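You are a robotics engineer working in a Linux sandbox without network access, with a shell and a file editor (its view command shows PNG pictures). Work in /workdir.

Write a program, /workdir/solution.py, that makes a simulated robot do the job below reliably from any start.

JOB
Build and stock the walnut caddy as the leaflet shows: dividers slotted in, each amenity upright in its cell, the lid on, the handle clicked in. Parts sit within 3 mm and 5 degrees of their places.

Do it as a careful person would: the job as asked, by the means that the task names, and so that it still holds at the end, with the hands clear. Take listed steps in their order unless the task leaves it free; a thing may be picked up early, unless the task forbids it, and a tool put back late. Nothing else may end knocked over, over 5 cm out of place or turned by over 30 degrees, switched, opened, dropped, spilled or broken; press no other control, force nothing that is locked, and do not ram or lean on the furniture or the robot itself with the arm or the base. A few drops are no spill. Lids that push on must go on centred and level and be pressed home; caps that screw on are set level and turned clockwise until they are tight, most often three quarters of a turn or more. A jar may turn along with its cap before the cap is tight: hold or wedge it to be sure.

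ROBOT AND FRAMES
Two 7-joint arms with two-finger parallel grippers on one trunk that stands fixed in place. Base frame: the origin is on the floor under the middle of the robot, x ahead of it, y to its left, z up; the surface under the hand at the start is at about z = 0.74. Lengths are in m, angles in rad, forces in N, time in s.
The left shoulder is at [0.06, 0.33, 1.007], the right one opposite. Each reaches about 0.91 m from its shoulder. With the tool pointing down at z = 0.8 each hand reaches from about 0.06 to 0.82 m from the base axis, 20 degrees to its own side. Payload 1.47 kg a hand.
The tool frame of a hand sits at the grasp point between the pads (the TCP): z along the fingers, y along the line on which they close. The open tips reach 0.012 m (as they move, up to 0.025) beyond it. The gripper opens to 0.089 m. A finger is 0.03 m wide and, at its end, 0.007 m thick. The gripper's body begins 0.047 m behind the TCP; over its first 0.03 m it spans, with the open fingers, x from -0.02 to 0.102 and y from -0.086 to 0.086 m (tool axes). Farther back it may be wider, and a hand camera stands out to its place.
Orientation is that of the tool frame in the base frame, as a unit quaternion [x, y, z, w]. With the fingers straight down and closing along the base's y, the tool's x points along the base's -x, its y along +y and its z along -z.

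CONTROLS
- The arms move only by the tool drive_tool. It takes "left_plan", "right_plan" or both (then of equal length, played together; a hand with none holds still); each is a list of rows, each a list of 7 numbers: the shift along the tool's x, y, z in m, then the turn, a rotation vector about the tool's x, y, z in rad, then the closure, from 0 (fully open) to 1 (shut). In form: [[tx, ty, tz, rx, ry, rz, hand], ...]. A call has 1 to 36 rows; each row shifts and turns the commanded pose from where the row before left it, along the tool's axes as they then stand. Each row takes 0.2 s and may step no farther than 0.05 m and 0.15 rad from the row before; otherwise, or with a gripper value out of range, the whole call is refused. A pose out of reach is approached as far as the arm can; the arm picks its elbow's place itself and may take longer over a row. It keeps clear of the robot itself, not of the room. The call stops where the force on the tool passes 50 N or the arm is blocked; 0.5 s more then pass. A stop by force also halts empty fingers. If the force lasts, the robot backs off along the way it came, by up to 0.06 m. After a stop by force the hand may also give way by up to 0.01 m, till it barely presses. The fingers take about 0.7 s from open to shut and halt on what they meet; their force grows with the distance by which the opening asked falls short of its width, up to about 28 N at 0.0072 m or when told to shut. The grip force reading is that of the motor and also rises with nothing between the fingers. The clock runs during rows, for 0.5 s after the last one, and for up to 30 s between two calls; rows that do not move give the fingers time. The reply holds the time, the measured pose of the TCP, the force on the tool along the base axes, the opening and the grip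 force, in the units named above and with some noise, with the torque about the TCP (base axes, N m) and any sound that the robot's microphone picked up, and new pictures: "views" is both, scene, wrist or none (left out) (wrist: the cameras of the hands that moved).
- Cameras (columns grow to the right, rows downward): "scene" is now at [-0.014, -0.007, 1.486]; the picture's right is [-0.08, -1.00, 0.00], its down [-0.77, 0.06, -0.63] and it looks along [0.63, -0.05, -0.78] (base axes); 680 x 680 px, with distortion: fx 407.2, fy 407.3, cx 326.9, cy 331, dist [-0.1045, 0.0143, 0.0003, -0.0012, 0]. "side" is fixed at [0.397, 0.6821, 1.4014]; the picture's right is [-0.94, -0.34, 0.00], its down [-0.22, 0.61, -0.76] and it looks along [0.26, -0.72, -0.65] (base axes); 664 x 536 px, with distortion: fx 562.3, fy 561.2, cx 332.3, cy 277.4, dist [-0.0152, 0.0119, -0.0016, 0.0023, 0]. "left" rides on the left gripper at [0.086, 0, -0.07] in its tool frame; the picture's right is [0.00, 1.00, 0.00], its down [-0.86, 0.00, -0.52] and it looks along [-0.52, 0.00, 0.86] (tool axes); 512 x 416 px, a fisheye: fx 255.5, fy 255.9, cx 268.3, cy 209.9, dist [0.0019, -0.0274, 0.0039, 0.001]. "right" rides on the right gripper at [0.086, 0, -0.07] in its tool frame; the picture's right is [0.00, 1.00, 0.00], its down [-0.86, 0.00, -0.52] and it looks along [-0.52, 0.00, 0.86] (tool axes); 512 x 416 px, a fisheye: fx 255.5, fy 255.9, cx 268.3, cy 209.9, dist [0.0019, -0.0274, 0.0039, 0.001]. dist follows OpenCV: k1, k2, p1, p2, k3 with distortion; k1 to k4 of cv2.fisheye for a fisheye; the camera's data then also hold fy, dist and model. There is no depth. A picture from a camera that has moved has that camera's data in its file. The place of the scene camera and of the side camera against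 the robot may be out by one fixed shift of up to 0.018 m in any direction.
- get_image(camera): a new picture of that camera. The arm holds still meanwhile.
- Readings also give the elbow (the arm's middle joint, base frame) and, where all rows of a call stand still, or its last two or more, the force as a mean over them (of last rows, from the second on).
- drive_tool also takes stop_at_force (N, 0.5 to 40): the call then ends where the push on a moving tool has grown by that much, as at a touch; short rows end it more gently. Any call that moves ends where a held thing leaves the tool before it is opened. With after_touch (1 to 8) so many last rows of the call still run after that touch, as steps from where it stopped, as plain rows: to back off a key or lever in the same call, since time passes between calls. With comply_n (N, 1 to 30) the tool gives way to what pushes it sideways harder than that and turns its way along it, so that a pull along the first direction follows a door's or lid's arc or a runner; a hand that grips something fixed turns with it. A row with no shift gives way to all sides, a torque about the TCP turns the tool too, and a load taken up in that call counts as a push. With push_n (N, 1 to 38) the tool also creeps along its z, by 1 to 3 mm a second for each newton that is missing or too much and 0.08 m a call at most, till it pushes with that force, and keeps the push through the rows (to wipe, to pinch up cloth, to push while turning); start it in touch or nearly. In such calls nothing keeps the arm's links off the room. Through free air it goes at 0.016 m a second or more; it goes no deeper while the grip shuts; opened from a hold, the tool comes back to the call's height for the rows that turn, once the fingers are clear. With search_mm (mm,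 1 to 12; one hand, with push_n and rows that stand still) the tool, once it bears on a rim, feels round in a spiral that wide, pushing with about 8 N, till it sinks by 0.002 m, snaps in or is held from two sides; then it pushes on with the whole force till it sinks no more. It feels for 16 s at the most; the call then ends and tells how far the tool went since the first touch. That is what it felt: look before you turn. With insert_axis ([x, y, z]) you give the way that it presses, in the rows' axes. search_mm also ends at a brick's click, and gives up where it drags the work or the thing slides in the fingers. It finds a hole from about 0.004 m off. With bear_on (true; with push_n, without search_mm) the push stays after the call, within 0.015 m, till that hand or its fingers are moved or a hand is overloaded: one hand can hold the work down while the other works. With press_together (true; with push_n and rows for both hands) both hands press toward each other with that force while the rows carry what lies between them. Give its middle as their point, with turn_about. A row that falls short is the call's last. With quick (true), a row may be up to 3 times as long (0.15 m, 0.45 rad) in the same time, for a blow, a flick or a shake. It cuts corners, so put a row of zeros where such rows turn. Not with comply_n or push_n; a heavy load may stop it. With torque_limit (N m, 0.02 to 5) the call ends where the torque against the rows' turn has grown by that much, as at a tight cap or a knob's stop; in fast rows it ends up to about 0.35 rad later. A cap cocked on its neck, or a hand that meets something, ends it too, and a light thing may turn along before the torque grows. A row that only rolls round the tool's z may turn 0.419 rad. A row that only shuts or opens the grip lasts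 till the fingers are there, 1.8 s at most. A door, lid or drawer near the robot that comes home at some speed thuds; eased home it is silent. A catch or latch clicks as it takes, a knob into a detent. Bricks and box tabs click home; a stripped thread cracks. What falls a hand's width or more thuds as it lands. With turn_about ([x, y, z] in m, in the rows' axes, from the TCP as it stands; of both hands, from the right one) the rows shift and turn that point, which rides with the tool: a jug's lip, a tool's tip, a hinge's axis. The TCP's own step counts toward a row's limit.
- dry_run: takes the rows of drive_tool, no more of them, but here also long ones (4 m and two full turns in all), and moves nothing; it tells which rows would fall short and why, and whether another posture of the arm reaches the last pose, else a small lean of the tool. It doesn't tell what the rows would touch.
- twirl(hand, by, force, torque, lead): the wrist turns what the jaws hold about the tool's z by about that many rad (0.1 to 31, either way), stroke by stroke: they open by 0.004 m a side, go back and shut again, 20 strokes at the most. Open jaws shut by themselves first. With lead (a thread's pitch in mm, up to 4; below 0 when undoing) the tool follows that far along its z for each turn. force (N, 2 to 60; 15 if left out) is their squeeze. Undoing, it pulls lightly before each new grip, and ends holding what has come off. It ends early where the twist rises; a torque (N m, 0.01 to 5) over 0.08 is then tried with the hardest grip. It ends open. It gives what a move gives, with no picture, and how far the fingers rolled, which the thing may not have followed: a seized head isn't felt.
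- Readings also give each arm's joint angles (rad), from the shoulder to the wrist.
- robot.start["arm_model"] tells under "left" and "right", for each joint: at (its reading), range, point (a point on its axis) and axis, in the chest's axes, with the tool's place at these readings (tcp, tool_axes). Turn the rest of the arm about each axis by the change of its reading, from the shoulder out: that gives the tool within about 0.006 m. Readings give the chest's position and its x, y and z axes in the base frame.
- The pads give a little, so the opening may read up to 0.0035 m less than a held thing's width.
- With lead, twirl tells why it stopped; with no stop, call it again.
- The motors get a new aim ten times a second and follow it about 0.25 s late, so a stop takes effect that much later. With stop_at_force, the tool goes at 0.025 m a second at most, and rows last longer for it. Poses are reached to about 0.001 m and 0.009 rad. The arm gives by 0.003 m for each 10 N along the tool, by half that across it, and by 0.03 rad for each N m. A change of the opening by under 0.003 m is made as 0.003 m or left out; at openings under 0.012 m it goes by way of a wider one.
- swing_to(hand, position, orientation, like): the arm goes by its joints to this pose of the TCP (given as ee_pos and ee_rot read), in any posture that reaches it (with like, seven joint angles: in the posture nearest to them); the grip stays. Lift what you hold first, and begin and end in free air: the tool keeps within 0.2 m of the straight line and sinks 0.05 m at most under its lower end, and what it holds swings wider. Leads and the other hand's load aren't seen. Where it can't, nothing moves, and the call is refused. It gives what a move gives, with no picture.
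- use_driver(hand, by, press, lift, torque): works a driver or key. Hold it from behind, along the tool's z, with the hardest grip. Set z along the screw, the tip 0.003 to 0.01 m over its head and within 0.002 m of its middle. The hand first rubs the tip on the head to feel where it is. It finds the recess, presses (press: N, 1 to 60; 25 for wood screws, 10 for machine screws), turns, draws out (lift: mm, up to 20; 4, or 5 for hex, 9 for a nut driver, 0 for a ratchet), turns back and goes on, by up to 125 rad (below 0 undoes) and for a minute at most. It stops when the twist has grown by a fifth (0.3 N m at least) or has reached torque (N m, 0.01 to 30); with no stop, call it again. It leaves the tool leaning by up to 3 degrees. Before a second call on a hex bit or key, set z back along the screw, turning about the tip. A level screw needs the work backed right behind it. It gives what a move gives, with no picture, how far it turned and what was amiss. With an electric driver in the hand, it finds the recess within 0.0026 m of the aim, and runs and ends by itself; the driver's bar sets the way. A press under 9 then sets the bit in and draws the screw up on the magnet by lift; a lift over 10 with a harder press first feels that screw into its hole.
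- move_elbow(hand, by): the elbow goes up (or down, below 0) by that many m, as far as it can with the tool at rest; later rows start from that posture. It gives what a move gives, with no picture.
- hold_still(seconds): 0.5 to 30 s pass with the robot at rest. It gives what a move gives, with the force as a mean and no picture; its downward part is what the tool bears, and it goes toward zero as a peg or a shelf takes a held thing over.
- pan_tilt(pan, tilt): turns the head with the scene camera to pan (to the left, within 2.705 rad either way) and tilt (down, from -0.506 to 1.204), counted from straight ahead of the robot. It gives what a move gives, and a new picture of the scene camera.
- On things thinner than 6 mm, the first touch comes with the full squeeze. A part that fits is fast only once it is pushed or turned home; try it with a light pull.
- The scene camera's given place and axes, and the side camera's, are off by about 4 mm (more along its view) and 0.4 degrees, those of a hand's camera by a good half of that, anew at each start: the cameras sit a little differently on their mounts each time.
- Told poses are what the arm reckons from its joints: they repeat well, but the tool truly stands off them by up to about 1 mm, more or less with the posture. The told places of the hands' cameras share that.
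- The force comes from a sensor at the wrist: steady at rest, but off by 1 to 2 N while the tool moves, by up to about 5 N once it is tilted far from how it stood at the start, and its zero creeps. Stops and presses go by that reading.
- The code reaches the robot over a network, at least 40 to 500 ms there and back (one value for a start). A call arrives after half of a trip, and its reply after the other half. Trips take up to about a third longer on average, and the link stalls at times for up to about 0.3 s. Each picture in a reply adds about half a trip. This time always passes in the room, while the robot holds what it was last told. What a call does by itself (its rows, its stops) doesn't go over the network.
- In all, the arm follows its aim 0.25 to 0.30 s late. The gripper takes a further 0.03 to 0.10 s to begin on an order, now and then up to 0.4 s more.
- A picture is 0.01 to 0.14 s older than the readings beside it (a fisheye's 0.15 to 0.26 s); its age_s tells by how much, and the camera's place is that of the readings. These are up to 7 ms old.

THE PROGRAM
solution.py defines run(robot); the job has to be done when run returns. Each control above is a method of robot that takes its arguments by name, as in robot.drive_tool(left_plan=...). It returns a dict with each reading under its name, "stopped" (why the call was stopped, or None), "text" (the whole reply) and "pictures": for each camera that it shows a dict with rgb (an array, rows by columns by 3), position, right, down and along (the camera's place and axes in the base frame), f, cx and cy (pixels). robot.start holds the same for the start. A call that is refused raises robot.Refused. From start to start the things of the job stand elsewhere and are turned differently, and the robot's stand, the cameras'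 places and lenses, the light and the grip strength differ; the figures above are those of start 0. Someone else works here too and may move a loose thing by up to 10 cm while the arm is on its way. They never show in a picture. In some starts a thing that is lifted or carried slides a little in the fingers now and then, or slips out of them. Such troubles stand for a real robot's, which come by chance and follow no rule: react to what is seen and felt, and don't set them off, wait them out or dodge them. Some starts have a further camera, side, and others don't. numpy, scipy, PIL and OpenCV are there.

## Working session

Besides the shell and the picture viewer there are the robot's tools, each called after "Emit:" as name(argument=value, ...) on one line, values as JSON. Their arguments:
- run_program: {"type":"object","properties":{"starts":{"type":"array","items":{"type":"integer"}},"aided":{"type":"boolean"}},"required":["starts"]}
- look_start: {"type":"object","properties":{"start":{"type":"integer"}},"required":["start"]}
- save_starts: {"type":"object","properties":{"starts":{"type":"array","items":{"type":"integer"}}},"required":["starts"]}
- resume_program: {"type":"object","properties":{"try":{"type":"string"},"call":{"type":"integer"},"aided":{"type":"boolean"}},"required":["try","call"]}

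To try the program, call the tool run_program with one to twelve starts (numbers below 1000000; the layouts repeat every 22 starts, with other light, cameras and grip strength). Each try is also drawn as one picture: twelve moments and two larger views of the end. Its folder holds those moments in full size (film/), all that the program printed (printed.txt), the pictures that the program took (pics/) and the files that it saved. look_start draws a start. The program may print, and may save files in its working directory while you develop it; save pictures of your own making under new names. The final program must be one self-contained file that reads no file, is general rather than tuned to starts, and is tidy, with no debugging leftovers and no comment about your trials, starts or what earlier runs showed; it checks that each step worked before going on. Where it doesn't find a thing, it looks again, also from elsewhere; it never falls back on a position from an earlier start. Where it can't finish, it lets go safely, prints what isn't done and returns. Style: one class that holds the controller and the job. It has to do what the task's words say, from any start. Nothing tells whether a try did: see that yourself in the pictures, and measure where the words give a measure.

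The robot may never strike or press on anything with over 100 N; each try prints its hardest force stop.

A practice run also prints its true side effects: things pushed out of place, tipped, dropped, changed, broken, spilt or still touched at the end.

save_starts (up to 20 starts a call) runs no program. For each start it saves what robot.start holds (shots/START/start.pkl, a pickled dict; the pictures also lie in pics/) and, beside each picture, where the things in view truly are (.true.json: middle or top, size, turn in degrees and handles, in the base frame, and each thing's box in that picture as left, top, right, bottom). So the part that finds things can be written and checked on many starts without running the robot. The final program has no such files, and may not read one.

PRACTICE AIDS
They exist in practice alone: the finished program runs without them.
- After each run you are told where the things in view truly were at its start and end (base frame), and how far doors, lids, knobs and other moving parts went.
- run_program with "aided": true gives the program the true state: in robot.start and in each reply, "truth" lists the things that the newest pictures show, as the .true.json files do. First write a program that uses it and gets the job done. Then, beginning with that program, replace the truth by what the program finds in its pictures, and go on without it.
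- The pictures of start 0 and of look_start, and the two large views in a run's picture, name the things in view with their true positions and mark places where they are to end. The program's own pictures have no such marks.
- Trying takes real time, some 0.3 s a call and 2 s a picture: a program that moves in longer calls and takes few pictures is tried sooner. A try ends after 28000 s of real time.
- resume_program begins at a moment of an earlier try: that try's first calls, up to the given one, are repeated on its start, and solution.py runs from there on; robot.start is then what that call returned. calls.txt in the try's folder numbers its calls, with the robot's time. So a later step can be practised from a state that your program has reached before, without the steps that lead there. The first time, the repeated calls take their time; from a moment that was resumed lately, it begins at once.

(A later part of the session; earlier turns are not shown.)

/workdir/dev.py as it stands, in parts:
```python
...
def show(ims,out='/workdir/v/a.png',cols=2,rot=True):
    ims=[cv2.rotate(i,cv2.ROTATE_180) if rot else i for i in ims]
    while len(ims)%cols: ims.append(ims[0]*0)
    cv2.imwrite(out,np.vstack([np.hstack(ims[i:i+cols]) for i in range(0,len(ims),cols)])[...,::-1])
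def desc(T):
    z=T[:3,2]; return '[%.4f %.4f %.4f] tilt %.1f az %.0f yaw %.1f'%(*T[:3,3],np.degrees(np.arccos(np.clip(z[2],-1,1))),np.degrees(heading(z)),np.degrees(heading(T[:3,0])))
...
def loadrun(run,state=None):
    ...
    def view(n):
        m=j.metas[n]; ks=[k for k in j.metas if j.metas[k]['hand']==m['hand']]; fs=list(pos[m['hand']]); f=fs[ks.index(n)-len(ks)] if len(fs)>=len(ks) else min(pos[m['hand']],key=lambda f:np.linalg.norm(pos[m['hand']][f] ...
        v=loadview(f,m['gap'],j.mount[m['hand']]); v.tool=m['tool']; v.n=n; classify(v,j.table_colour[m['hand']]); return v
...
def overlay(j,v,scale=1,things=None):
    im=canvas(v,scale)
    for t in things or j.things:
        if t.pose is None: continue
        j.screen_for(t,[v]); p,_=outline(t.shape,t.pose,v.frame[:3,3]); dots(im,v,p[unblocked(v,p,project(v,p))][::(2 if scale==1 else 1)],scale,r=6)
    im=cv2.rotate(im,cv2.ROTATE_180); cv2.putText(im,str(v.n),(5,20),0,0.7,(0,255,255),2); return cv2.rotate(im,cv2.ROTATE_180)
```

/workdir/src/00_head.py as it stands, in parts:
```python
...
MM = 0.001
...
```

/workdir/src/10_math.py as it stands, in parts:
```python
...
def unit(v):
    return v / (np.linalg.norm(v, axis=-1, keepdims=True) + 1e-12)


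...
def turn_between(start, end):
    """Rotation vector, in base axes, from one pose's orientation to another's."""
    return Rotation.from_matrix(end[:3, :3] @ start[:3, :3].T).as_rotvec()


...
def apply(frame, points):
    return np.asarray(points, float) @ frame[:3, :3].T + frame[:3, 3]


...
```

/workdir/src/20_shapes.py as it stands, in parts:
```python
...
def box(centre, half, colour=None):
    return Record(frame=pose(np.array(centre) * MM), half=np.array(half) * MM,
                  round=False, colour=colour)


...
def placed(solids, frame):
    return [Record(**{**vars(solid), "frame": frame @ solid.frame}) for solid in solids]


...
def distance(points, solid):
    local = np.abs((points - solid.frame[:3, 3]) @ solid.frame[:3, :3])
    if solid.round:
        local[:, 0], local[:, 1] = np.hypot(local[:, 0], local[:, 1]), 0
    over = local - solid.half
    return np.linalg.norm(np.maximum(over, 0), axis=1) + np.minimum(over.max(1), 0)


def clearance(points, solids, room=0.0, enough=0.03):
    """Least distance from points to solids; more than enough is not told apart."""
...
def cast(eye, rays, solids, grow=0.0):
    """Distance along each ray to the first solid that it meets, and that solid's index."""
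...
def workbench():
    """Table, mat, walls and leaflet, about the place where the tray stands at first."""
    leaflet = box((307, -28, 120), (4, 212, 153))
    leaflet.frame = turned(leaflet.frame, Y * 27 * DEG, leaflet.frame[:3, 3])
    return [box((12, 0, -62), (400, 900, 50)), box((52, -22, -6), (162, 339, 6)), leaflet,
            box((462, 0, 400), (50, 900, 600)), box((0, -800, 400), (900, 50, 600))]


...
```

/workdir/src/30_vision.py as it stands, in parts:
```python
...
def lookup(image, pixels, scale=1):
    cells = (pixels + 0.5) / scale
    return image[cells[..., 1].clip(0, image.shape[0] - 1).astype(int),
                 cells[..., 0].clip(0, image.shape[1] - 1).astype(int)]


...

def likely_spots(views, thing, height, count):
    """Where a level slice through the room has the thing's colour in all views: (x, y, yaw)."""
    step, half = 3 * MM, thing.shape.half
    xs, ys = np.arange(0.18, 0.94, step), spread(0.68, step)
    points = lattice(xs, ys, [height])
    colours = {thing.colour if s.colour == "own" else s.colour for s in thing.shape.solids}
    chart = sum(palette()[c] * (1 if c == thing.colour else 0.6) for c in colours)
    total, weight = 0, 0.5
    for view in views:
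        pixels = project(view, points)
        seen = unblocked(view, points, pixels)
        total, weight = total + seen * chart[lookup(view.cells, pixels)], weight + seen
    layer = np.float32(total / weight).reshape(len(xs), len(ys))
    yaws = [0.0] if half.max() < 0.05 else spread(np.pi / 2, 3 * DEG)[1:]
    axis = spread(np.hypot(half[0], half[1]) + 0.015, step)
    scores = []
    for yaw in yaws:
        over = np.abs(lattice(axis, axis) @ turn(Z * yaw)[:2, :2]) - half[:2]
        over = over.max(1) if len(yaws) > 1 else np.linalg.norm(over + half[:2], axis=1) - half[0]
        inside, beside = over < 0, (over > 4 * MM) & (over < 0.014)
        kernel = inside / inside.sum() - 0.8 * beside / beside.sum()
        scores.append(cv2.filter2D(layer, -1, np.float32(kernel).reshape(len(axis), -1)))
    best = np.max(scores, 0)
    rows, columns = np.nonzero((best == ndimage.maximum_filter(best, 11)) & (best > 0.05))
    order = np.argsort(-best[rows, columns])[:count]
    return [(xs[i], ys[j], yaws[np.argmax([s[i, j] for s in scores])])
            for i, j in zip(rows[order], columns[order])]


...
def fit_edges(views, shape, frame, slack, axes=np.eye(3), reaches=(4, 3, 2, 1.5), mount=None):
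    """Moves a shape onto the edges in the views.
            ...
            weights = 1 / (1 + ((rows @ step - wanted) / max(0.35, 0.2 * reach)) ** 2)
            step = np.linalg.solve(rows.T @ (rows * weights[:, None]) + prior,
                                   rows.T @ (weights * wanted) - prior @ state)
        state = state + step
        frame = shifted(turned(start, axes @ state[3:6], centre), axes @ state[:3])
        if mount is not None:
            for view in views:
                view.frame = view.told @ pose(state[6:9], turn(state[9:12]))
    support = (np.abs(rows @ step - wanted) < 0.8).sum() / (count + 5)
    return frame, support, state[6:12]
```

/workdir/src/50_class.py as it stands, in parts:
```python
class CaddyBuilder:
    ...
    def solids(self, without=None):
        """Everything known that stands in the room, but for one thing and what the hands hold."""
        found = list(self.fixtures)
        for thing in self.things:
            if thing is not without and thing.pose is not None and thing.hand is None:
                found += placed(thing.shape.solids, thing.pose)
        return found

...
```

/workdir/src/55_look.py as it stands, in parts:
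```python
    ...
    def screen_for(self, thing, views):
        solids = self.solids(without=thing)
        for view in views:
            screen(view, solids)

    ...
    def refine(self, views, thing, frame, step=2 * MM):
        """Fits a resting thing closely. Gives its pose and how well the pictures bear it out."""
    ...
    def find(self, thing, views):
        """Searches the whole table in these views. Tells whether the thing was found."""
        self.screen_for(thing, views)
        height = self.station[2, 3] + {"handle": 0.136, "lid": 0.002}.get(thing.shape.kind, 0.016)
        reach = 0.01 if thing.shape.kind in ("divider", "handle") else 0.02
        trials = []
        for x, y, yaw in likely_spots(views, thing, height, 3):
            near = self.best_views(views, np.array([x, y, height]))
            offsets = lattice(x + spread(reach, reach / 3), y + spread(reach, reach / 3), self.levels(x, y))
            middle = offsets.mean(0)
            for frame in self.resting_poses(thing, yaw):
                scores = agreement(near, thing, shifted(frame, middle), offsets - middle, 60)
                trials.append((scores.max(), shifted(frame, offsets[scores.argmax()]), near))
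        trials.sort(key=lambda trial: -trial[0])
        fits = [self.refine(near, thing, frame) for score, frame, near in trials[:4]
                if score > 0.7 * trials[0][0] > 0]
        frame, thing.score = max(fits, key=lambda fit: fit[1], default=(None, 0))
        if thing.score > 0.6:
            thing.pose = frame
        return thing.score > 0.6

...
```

View /workdir/v/a.png

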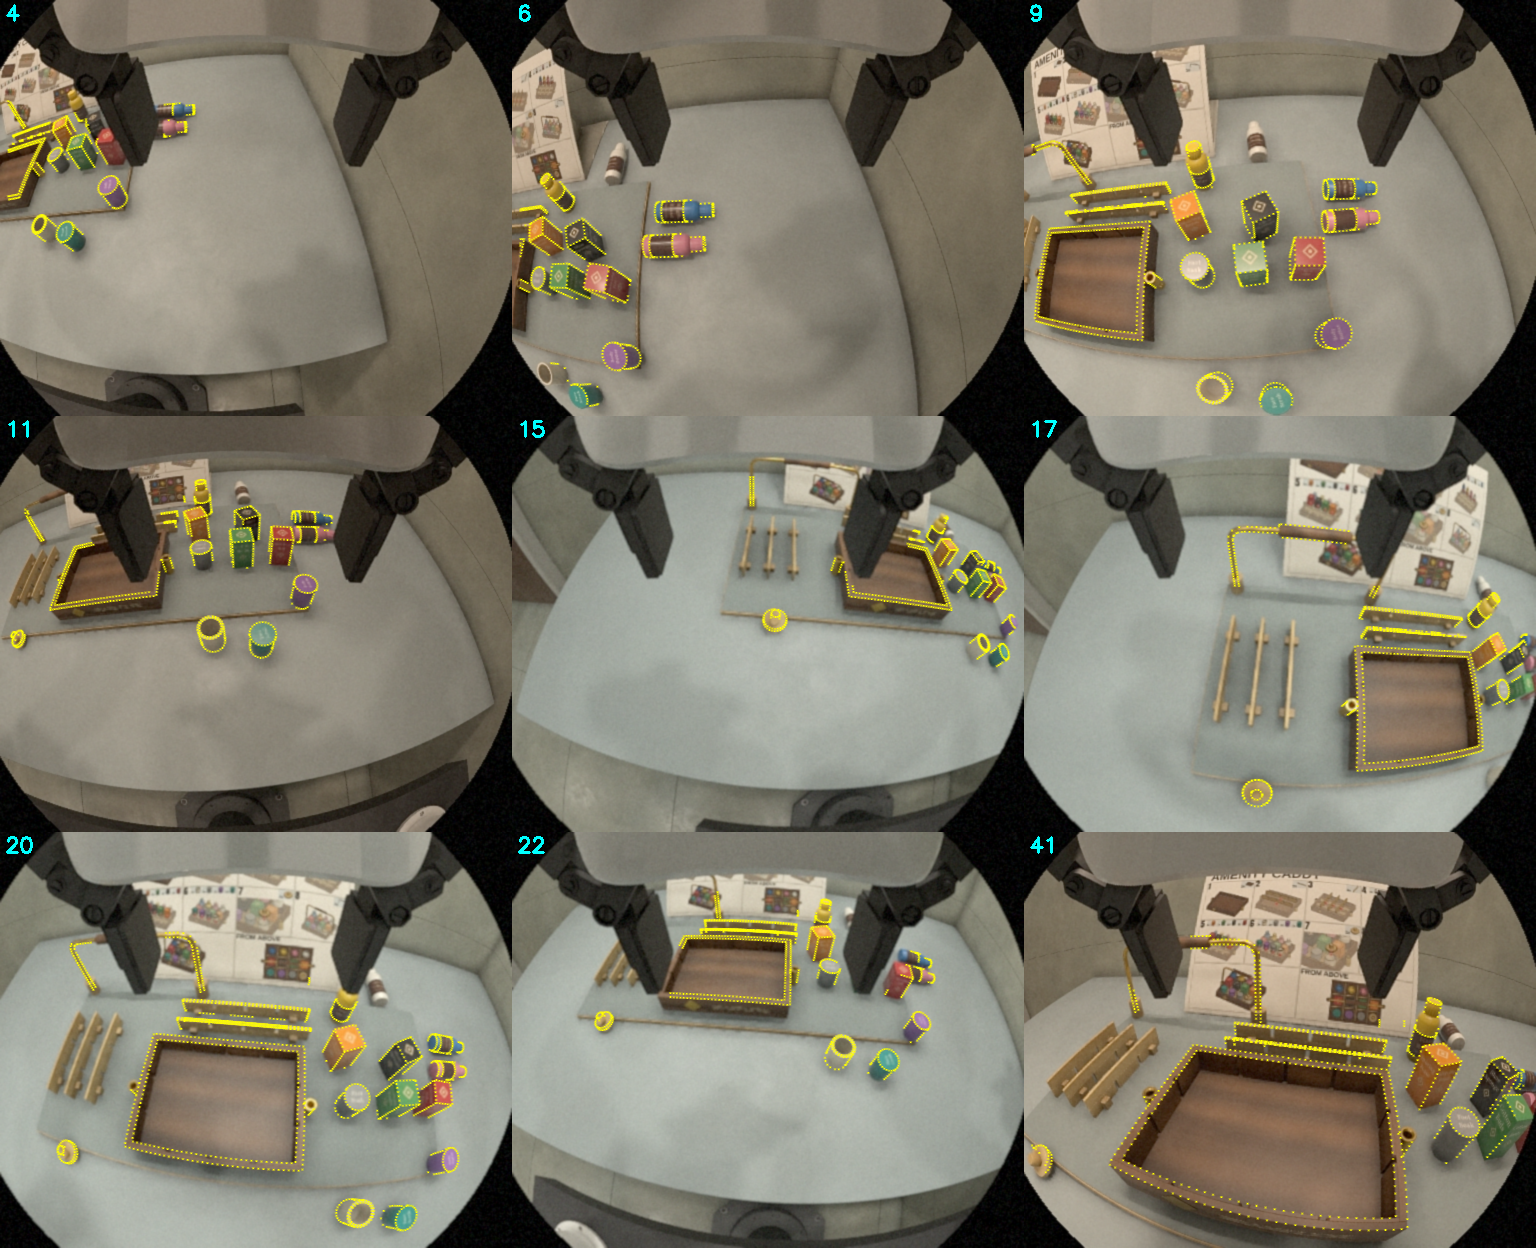

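```bash
cd /workdir; python - <<'E'
s=open('src/30_vision.py').read()
s=s.replace('def likely_spots(views, thing, height, count):','def likely_spots(views, thing, height, count, taken=()):')
s=s.replace('''    layer = np.float32(total / weight).reshape(len(xs), len(ys))
''','''    for solid in taken:
        near = np.flatnonzero(np.abs(points - solid.frame[:3, 3]).max(1) < solid.half.sum() + 0.01)
        total[near[distance(points[near], solid) < 3 * MM]] = 0
    layer = np.float32(total / weight).reshape(len(xs), len(ys))
''')
s=s.replace("/ (count + 5)","/ (count + 20)")
open('src/30_vision.py','w').write(s)
s=open('src/20_shapes.py').read()
s=s.replace('''leaflet,
            box((462''','''leaflet,
            box((350, -28, 0), (85, 208, 40)), box((462''')
open('src/20_shapes.py','w').write(s)
s=open('src/55_look.py').read()
s=s.replace("for x, y, yaw in likely_spots(views, thing, height, 3):","for x, y, yaw in likely_spots(views, thing, height, 4, others):")
s=s.replace("        trials = []\n","        trials, others = [], self.solids(without=thing)\n")
s=s.replace('''        fits = [self.refine(near, thing, frame) for score, frame, near in trials[:4]
                if score > 0.7 * trials[0][0] > 0]
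''','''        fits = [self.refine(near, thing, frame) for score, frame, near in trials[:5]
                if score > 0.7 * trials[0][0] > 0]
        fits = [fit for fit in fits if clearance(apply(fit[0], thing.shape.cloud), others) > -5 * MM]
''')
open('src/55_look.py','w').write(s)
E
cat > t.py <<'E'
from dev import *
j=loadrun('008_start14',53); j.fixtures=placed(workbench(),j.station)
views=[j.view(n) for n in j.metas]
for t in sorted(j.things[1:],key=lambda t:t.colour in('black','cream','grey','white')):
    t0=time.time(); ok=j.find(t,views); print(t.name,ok,round(t.score,2),desc(t.pose),round(time.time()-t0,1))
show([overlay(j,j.view(n),2) for n in (41,45)],cols=2)
for v in views:
    j.screen_for(j.tray,[v]); F,s,_=fit_edges([v],j.tray.shape,j.tray.pose,[.003,.003,.0003,1e-5,1e-5,.02]); print(v.n,v.hand[0],((F-j.tray.pose)[:3,3]*1000).round(1),round(turn_between(j.tray.pose,F)[2],4),round(s,2),end=' | ')
E
python t.py
```

```text
long divider True 1.19 [0.7301 0.1354 0.7525] tilt 0.1 az 148 yaw 90.0 1.6
long divider True 1.22 [0.7679 0.1355 0.7524] tilt 0.1 az -7 yaw 90.0 1.4
short divider True 1.17 [0.7680 0.1055 0.7524] tilt 0.0 az -155 yaw 90.0 1.5
short divider True 1.19 [0.7680 0.1056 0.7523] tilt 0.0 az -153 yaw 90.1 1.4
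short divider True 1.19 [0.7680 0.1056 0.7523] tilt 0.0 az -153 yaw 90.1 1.5
handle True 1.04 [0.8057 0.3349 0.7598] tilt 0.1 az -77 yaw 90.4 1.5
mouth rinse True 1.07 [0.7464 -0.2323 0.7568] tilt 91.6 az -92 yaw 91.8 1.6
hair balm True 1.2 [0.7826 -0.0293 0.7516] tilt 0.1 az 108 yaw 0.0 1.4
bath foam True 1.07 [0.6864 -0.2173 0.7567] tilt 91.6 az -90 yaw 96.2 1.6
sewing kit True 1.27 [0.6192 -0.1718 0.7517] tilt 0.0 az -123 yaw -6.9 1.5
cotton buds True 1.27 [0.6194 -0.1003 0.7515] tilt 0.1 az 65 yaw 3.0 1.5
shaving foam True 1.33 [0.6988 -0.0179 0.7513] tilt 0.1 az 112 yaw 19.4 1.6
face scrub True 1.21 [0.4435 -0.1136 0.7396] tilt 0.1 az 47 yaw -0.0 1.0
body butter True 1.23 [0.5179 -0.1922 0.7516] tilt 0.1 az 92 yaw 0.0 1.2
lid True 0.85 [0.4903 0.3836 0.7395] tilt 0.0 az 52 yaw -0.0 1.0
hand cream True 0.88 [0.8273 -0.1261 0.7561] tilt 89.4 az 2 yaw 1.1 1.9
shoe sponge True 1.1 [0.6873 -0.1172 0.7510] tilt 0.1 az 101 yaw 20.5 1.5
foot soak True 0.99 [0.6195 -0.0284 0.7513] tilt 0.2 az 82 yaw -0.0 1.4
cream jar True 1.18 [0.4621 -0.0399 0.7399] tilt 0.1 az 17 yaw -0.0 1.4
4 r [0.5 0.2 0. ] 0.0062 0.84 | 6 r [-0.6 -0.6 -0. ] -0.0004 0.63 | 9 r [-0.2 -0.  -0.1] 0.0015 0.91 | 11 r [0.  0.3 0.1] 0.0015 0.82 | 15 l [-0.2  0.3  0.1] 0.005 0.7 | 17 l [ 0.1 -0.3 -0.5] 0.0003 0.9 | 20 l [-0.2  0.2 -0.2] 0.0027 0.88 | 22 l [-0.3 -0.3  0. ] 0.0024 0.81 | 24 l [-0.   0.2 -0.3] 0.0018 0.86 | 26 l [-0.1  0.1 -0.2] 0.0016 0.9 | 28 l [-0.1  0.  -0.1] 0.0014 0.89 | 30 l [-0.2  0.  -0.2] 0.0011 0.9 | 32 l [-0.   0.  -0.5] 0.0015 0.9 | 34 l [ 0.1  0.1 -0.1] 0.0011 0.87 | 36 l [-0.2  0.  -0.4] 0.0013 0.92 | 41 r [ 0.   0.1 -0.1] -0.0005 0.88 | 43 r [ 0.  -0.1  0. ] -0.0001 0.86 | 45 r [ 0.2 -0.   0.1] 0.0001 0.91 | 47 r [-0.1  0.  -0. ] -0.0006 0.91 | 49 r [ 0.   0.1 -0.2] 0.0011 0.87 |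 51 r [ 0.  -0.1 -0. ] 0.0 0.9 | 53 r [-0.   0.1  0.1] -0.0008 0.92 | 
```

```bash
cd /workdir; python - <<'E'
s=open('src/30_vision.py').read()
a=s.index('    for solid in taken:'); b=s.index('    layer = np.float32')
s=s[:a]+s[b:]
s=s.replace('''        total, weight = total + seen * chart[lookup(view.cells, pixels)], weight + seen
''','''        eye = view.frame[:3, 3]
        seen[seen] = cast(eye, unit(points[seen] - eye), taken, 2 * MM)[1] < 0
        total, weight = total + seen * chart[lookup(view.cells, pixels)], weight + seen
''')
s=s.replace('"""Where a level slice through the room has the thing\'s colour in all views: (x, y, yaw)."""','"""Where a level slice has the thing\'s colour in all views, the taken solids aside: (x, y, yaw)."""')
open('src/30_vision.py','w').write(s)
s=open('src/55_look.py').read()
s=s.replace("likely_spots(views, thing, height, 4, others)","likely_spots(views, thing, height, 4, taken)")
s=s.replace("        trials, others = [], self.solids(without=thing)\n","""        trials, others = [], self.solids(without=thing)
        taken = [solid for other in self.things if other is not thing and other.pose is not None
                 and other.colour == thing.colour for solid in placed(other.shape.solids, other.pose)]
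""")
s=s.replace('''        fits = [fit for fit in fits if clearance(apply(fit[0], thing.shape.cloud), others) > -5 * MM]
''','''        fits = [fit for fit in fits if clearance(apply(fit[0], thing.shape.cloud), others) > -5 * MM
                and clearance(apply(fit[0], [thing.shape.middle]), others) > 2 * MM]
''')
open('src/55_look.py','w').write(s)
E
sed -i '/^for v in views/,$d' t.py; python t.py | head -7
```

```text
long divider True 0.84 [0.6555 0.4450 0.7521] tilt 0.1 az -39 yaw 0.1 1.3
long divider True 1.22 [0.7679 0.1355 0.7524] tilt 0.1 az -7 yaw 90.0 1.1
short divider True 1.11 [0.6548 0.3552 0.7525] tilt 0.1 az -130 yaw -0.1 1.1
short divider True 0.89 [0.6547 0.4001 0.7521] tilt 0.2 az -69 yaw 0.3 1.0
short divider True 1.21 [0.7302 0.1614 0.7523] tilt 0.2 az -173 yaw 89.9 1.1
handle True 1.04 [0.8057 0.3349 0.7598] tilt 0.1 az -77 yaw 90.4 1.2
mouth rinse True 1.07 [0.7464 -0.2323 0.7568] tilt 91.6 az -92 yaw 91.8 1.4
```

View /workdir/v/a.png

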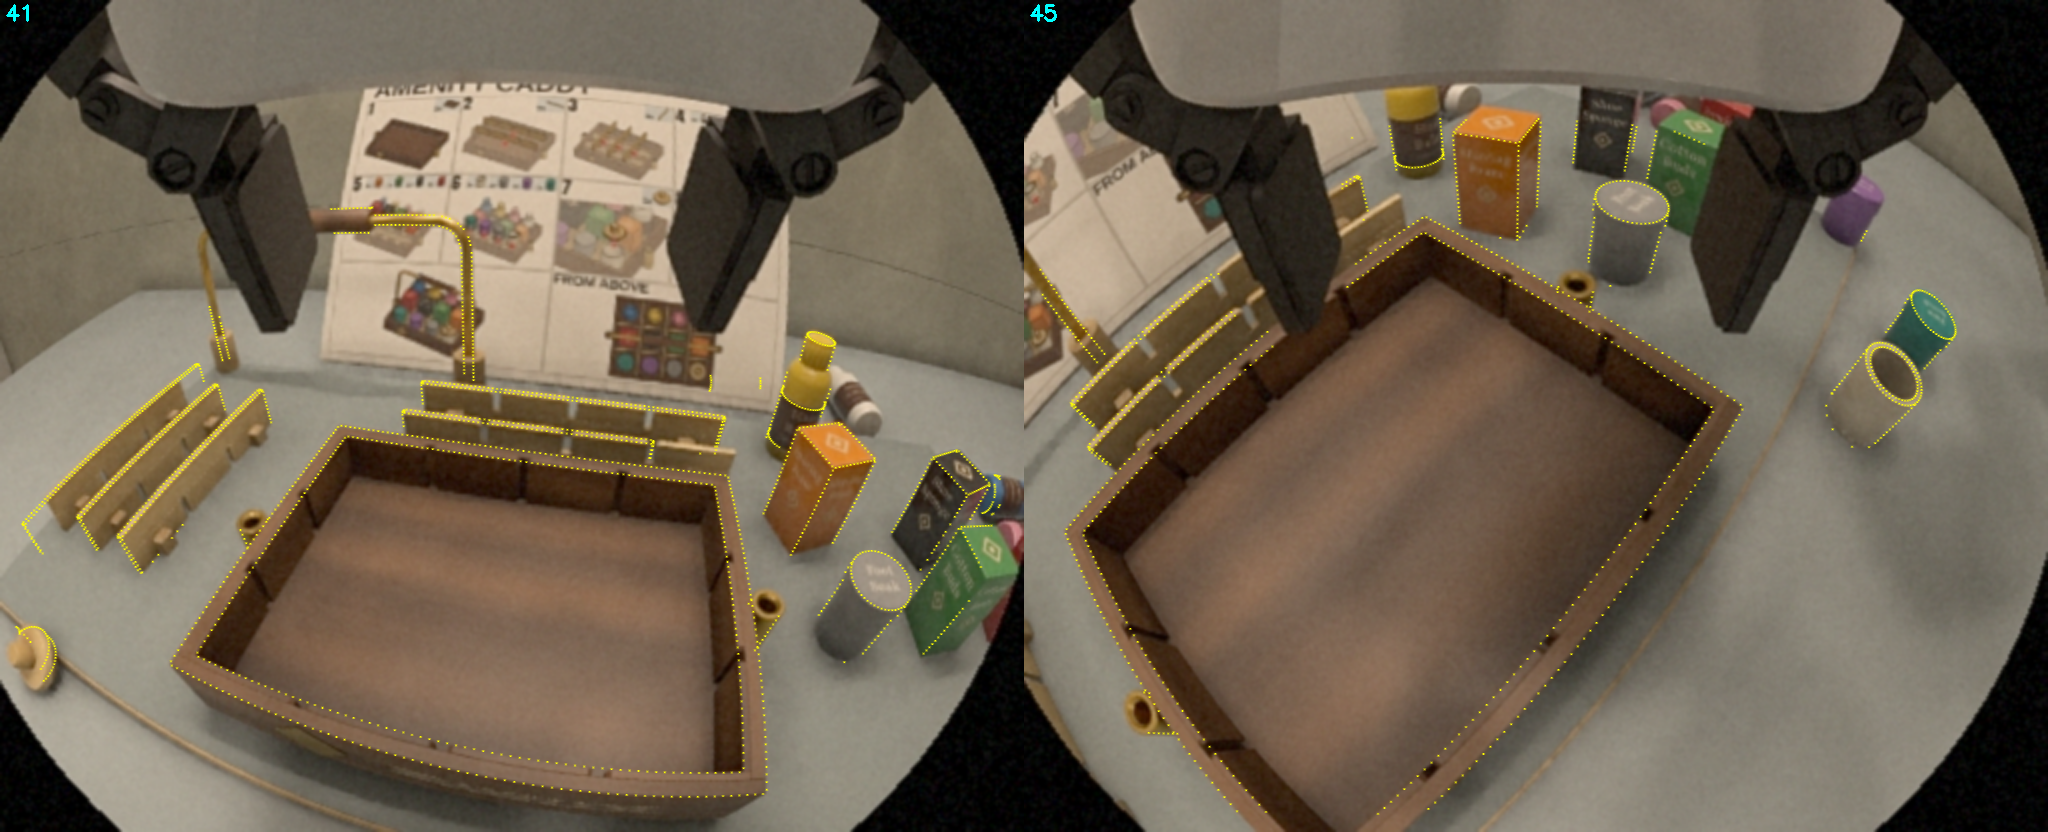

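```bash
cd /workdir && ls && wc -l src/* && cat src/00_head.py src/03_const.py src/10_math.py
```

```text
__pycache__
base.py
build.sh
cam.py
col.py
dev.py
devwrap.py
e1.py
k.py
m1.py
mkcol.sh
mont.py
pics
runs
samples.py
shots
solution.py
src
start0
t.py
tr.py
train.py
v
   14 src/00_head.py
   14 src/03_const.py
   21 src/05_colours.py
  183 src/10_math.py
  201 src/20_shapes.py
  279 src/30_vision.py
  187 src/50_class.py
  164 src/55_look.py
 1063 total
"""Builds and stocks the walnut amenity caddy with two arms and their hand cameras."""

from functools import lru_cache
from itertools import product
from types import SimpleNamespace as Record

import cv2
import numpy as np
from scipy import ndimage
from scipy.spatial.transform import Rotation

MM = 0.001
DEG = np.pi / 180
HANDS = ("left", "right")
OPEN = 0.0888
TABLE_HEIGHT = 0.74
PERCH_HEIGHT = 1.03
MAT = 0.012
FLOOR = 0.010
RIM = 0.040
PITCH = 0.052

# The leaflet's plan: rows from the back to the front, each from the left to the right.
ROWS = (
    (("mouth rinse", "blue"), ("hair balm", "yellow"), ("bath foam", "pink"), ("hand cream", "white")),
    (("sewing kit", "red"), ("shoe sponge", "black"), ("cotton buds", "green"), ("shaving foam", "orange")),
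    (("face scrub", "teal"), ("body butter", "purple"), ("foot soak", "grey"), ("cream jar", "cream")),
)

# ---------------------------------------------------------------- poses

X, Y, Z = np.eye(3)


def unit(v):
    return v / (np.linalg.norm(v, axis=-1, keepdims=True) + 1e-12)


def turn(vector):
    return cv2.Rodrigues(np.asarray(vector, float))[0]


def turn_between(start, end):
    """Rotation vector, in base axes, from one pose's orientation to another's."""
    return Rotation.from_matrix(end[:3, :3] @ start[:3, :3].T).as_rotvec()


def pose(position=(0, 0, 0), rotation=np.eye(3)):
    matrix = np.eye(4)
    matrix[:3, :3], matrix[:3, 3] = rotation, position
    return matrix


def invert(frame):
    return pose(-frame[:3, 3] @ frame[:3, :3], frame[:3, :3].T)


def apply(frame, points):
    return np.asarray(points, float) @ frame[:3, :3].T + frame[:3, 3]


def shifted(frame, offset):
    return pose(frame[:3, 3] + offset, frame[:3, :3])


def at_height(frame, height):
    return shifted(frame, Z * (height - frame[2, 3]))


def turned(frame, vector, pivot):
    rotation = turn(vector)
    return pose(pivot + rotation @ (frame[:3, 3] - pivot), rotation @ frame[:3, :3])


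def heading(vector):
    return np.arctan2(vector[1], vector[0])


def tool(position, yaw=0.0, lean=0.0):
    """Tool pointing down, its camera behind it, then leant ahead and yawed."""
    return pose(position, turn(Z * yaw) @ turn(-Y * lean) @ np.diag([-1.0, 1.0, -1.0]))


def between(start, end, step, angle):
    """Poses on the straight way from start (left out) to end."""
    offset, vector = end[:3, 3] - start[:3, 3], turn_between(start, end)
    count = int(max(np.linalg.norm(offset) / step, np.linalg.norm(vector) / angle)) + 1
    return [pose(start[:3, 3] + offset * k / count, turn(vector * k / count) @ start[:3, :3])
            for k in range(1, count + 1)]


def along(poses, step, angle):
    return [p for a, b in zip(poses, poses[1:]) for p in between(a, b, step, angle)]


def lattice(*axes):
    return np.stack(np.meshgrid(*axes, indexing="ij"), -1).reshape(-1, len(axes))


def spread(half, step):
    count = int(round(half / step))
    return np.arange(-count, count + 1) * step


# ---------------------------------------------------------------- arm kinematics

def make_arm(model, chest):
    axes = unit(np.array(model["axis"], float))
    skew = np.cross(np.eye(3)[None], axes[:, None])
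    tcp = pose(model["tcp"], Rotation.from_matrix(np.array(model["tool_axes"]).T).as_matrix())
    low, high = np.array(model["range"]).T
    return Record(zero=np.array(model["at"]), points=np.array(model["point"]), axes=axes,
                  skew=skew, tcp=tcp, chest=chest, low=low, high=high)


def forward(arm, joints):
    """Tool poses, joint places and joint axes for a batch of postures."""
    frame = np.tile(arm.chest, (len(joints), 1, 1))
    link = np.tile(np.eye(4), (len(joints), 1, 1))
    points, axes = [], []
    for angle, point, axis, skew in zip((joints - arm.zero).T, arm.points, arm.axes, arm.skew):
        points.append(frame[:, :3, :3] @ point + frame[:, :3, 3])
        axes.append(frame[:, :3, :3] @ axis)
        angle = angle[:, None, None]
        link[:, :3, :3] = np.eye(3) + np.sin(angle) * skew + (1 - np.cos(angle)) * (skew @ skew)
        link[:, :3, 3] = point - link[:, :3, :3] @ point
        frame = frame @ link
    return frame @ arm.tcp, np.stack(points, 1), np.stack(axes, 1)


def inverse(arm, joints, goal, rounds, locked=()):
    """Least joint motion toward a tool pose. Gives the postures and what they miss by."""
    for k in range(rounds + 1):
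        frame, points, axes = forward(arm, joints)
        twist = Rotation.from_matrix(goal[:3, :3] @ frame[:, :3, :3].transpose(0, 2, 1))
        error = np.hstack([goal[:3, 3] - frame[:, :3, 3], 0.3 * twist.as_rotvec()])
        miss = np.linalg.norm(error, axis=1)
        if k == rounds or miss.max() < 3e-4:
            return joints, miss
        rates = np.concatenate([np.cross(axes, frame[:, None, :3, 3] - points), 0.3 * axes], 2)
        rates[:, list(locked)] = 0
        normal = rates.transpose(0, 2, 1) @ rates + 1e-4 * np.eye(6)
        step = (rates @ np.linalg.solve(normal, error[..., None]))[..., 0]
        joints = joints + step / np.maximum(1, np.abs(step).max(1, keepdims=True) / 0.4)


def shoulder(arm):
    return apply(arm.chest, arm.points[0])


def side_of(arm):
    return np.sign(shoulder(arm)[1])


def overreach(arm, goal):
    """By how much the wrist would have to be farther out than the straight arm allows."""
    offset = goal[:3, 3] - 0.247 * goal[:3, 2] - shoulder(arm)
    axial = offset @ goal[:3, 2]
    return np.hypot(axial, np.sqrt(max(0.0, offset @ offset - axial ** 2)) - 0.076) - 0.646


def perch(arm, goal):
    """A pose like this one, high up and drawn back, where the arm is free to swing."""
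    offset = (goal[:3, 3] - shoulder(arm)) * [1, 1, 0]
    span = np.clip(np.linalg.norm(offset), 0.38, 0.54)
    return at_height(pose(shoulder(arm) + unit(offset) * span, goal[:3, :3]), PERCH_HEIGHT)


def azimuth(arm, point):
    return heading(point - shoulder(arm))


def postures(arm, goal):
    """Postures with the elbow up that reach a tool pose."""
    swivel = -side_of(arm) * azimuth(arm, goal[:3, 3] - 0.247 * goal[:3, 2])
    seeds = np.array([[swivel - 0.8 * twist, 0.3, twist, 1.7, -0.3 * twist, bend, roll]
                      for twist in (-0.6, -0.2, 0.2, 0.6, 1.0) for bend in (1.0, -0.3) for roll in (-2, 0, 2)])
    joints, miss = inverse(arm, seeds, goal, 20, locked=[2])
    joints = (joints[miss < MM] + np.pi) % (2 * np.pi) - np.pi
    return joints[np.unique(np.round(joints / 0.2), axis=0, return_index=True)[1]]


def link_room(arm, joints):
    """How far elbow and hand keep from the table, the walls and the robot, in units of 0.2 m."""
    frame, points, _ = forward(arm, joints)
    elbow, wrist = points[:, 3], points[:, 5]
    hand = np.stack([wrist, points[:, 6], frame[:, :3, 3]], 1)
    return 5 * np.min([wrist[:, 2] - TABLE_HEIGHT - 0.13, wrist[:, 0] - 0.08, elbow[:, 2] - 1.0,
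                       0.56 - np.abs(elbow[:, 1]), side_of(arm) * elbow[:, 1] - 0.05,
                       np.linalg.norm((hand - shoulder(arm))[..., :2], axis=2).min(1) - 0.21], 0)


def ease(arm, joints, path):
    """How far each posture keeps from all limits while it follows a path; below 0, it can't."""
    low = np.maximum(arm.low + 0.12, [-1.7, -0.9, -1.4, 0.55, -2.6, -1.2, -4])
    high = np.minimum(arm.high - 0.12, [2.2, 1.7, 1.7, 2.85, 2.6, 2.5, 4])
    spare = np.full(len(joints), 0.6)
    for goal in along(path, 0.05, 0.2):
        before = joints
        joints, miss = inverse(arm, joints, goal, 4)
        spare = np.min([spare, (joints - low).min(1), (high - joints).min(1), 500 * (1.5 * MM - miss),
                        1.0 - np.abs(joints - before).max(1), link_room(arm, joints)], 0)
        if spare.max() < 0:
            break
    return spare


def overhead(arm, x, y, height=PERCH_HEIGHT):
    """A tool pose that points down here, facing ahead as nearly as the wrist's roll allows."""
    side = side_of(arm)
    return tool((x, y, height), side * max(0.0, side * azimuth(arm, np.array([x, y, 0])) + 0.45))
```

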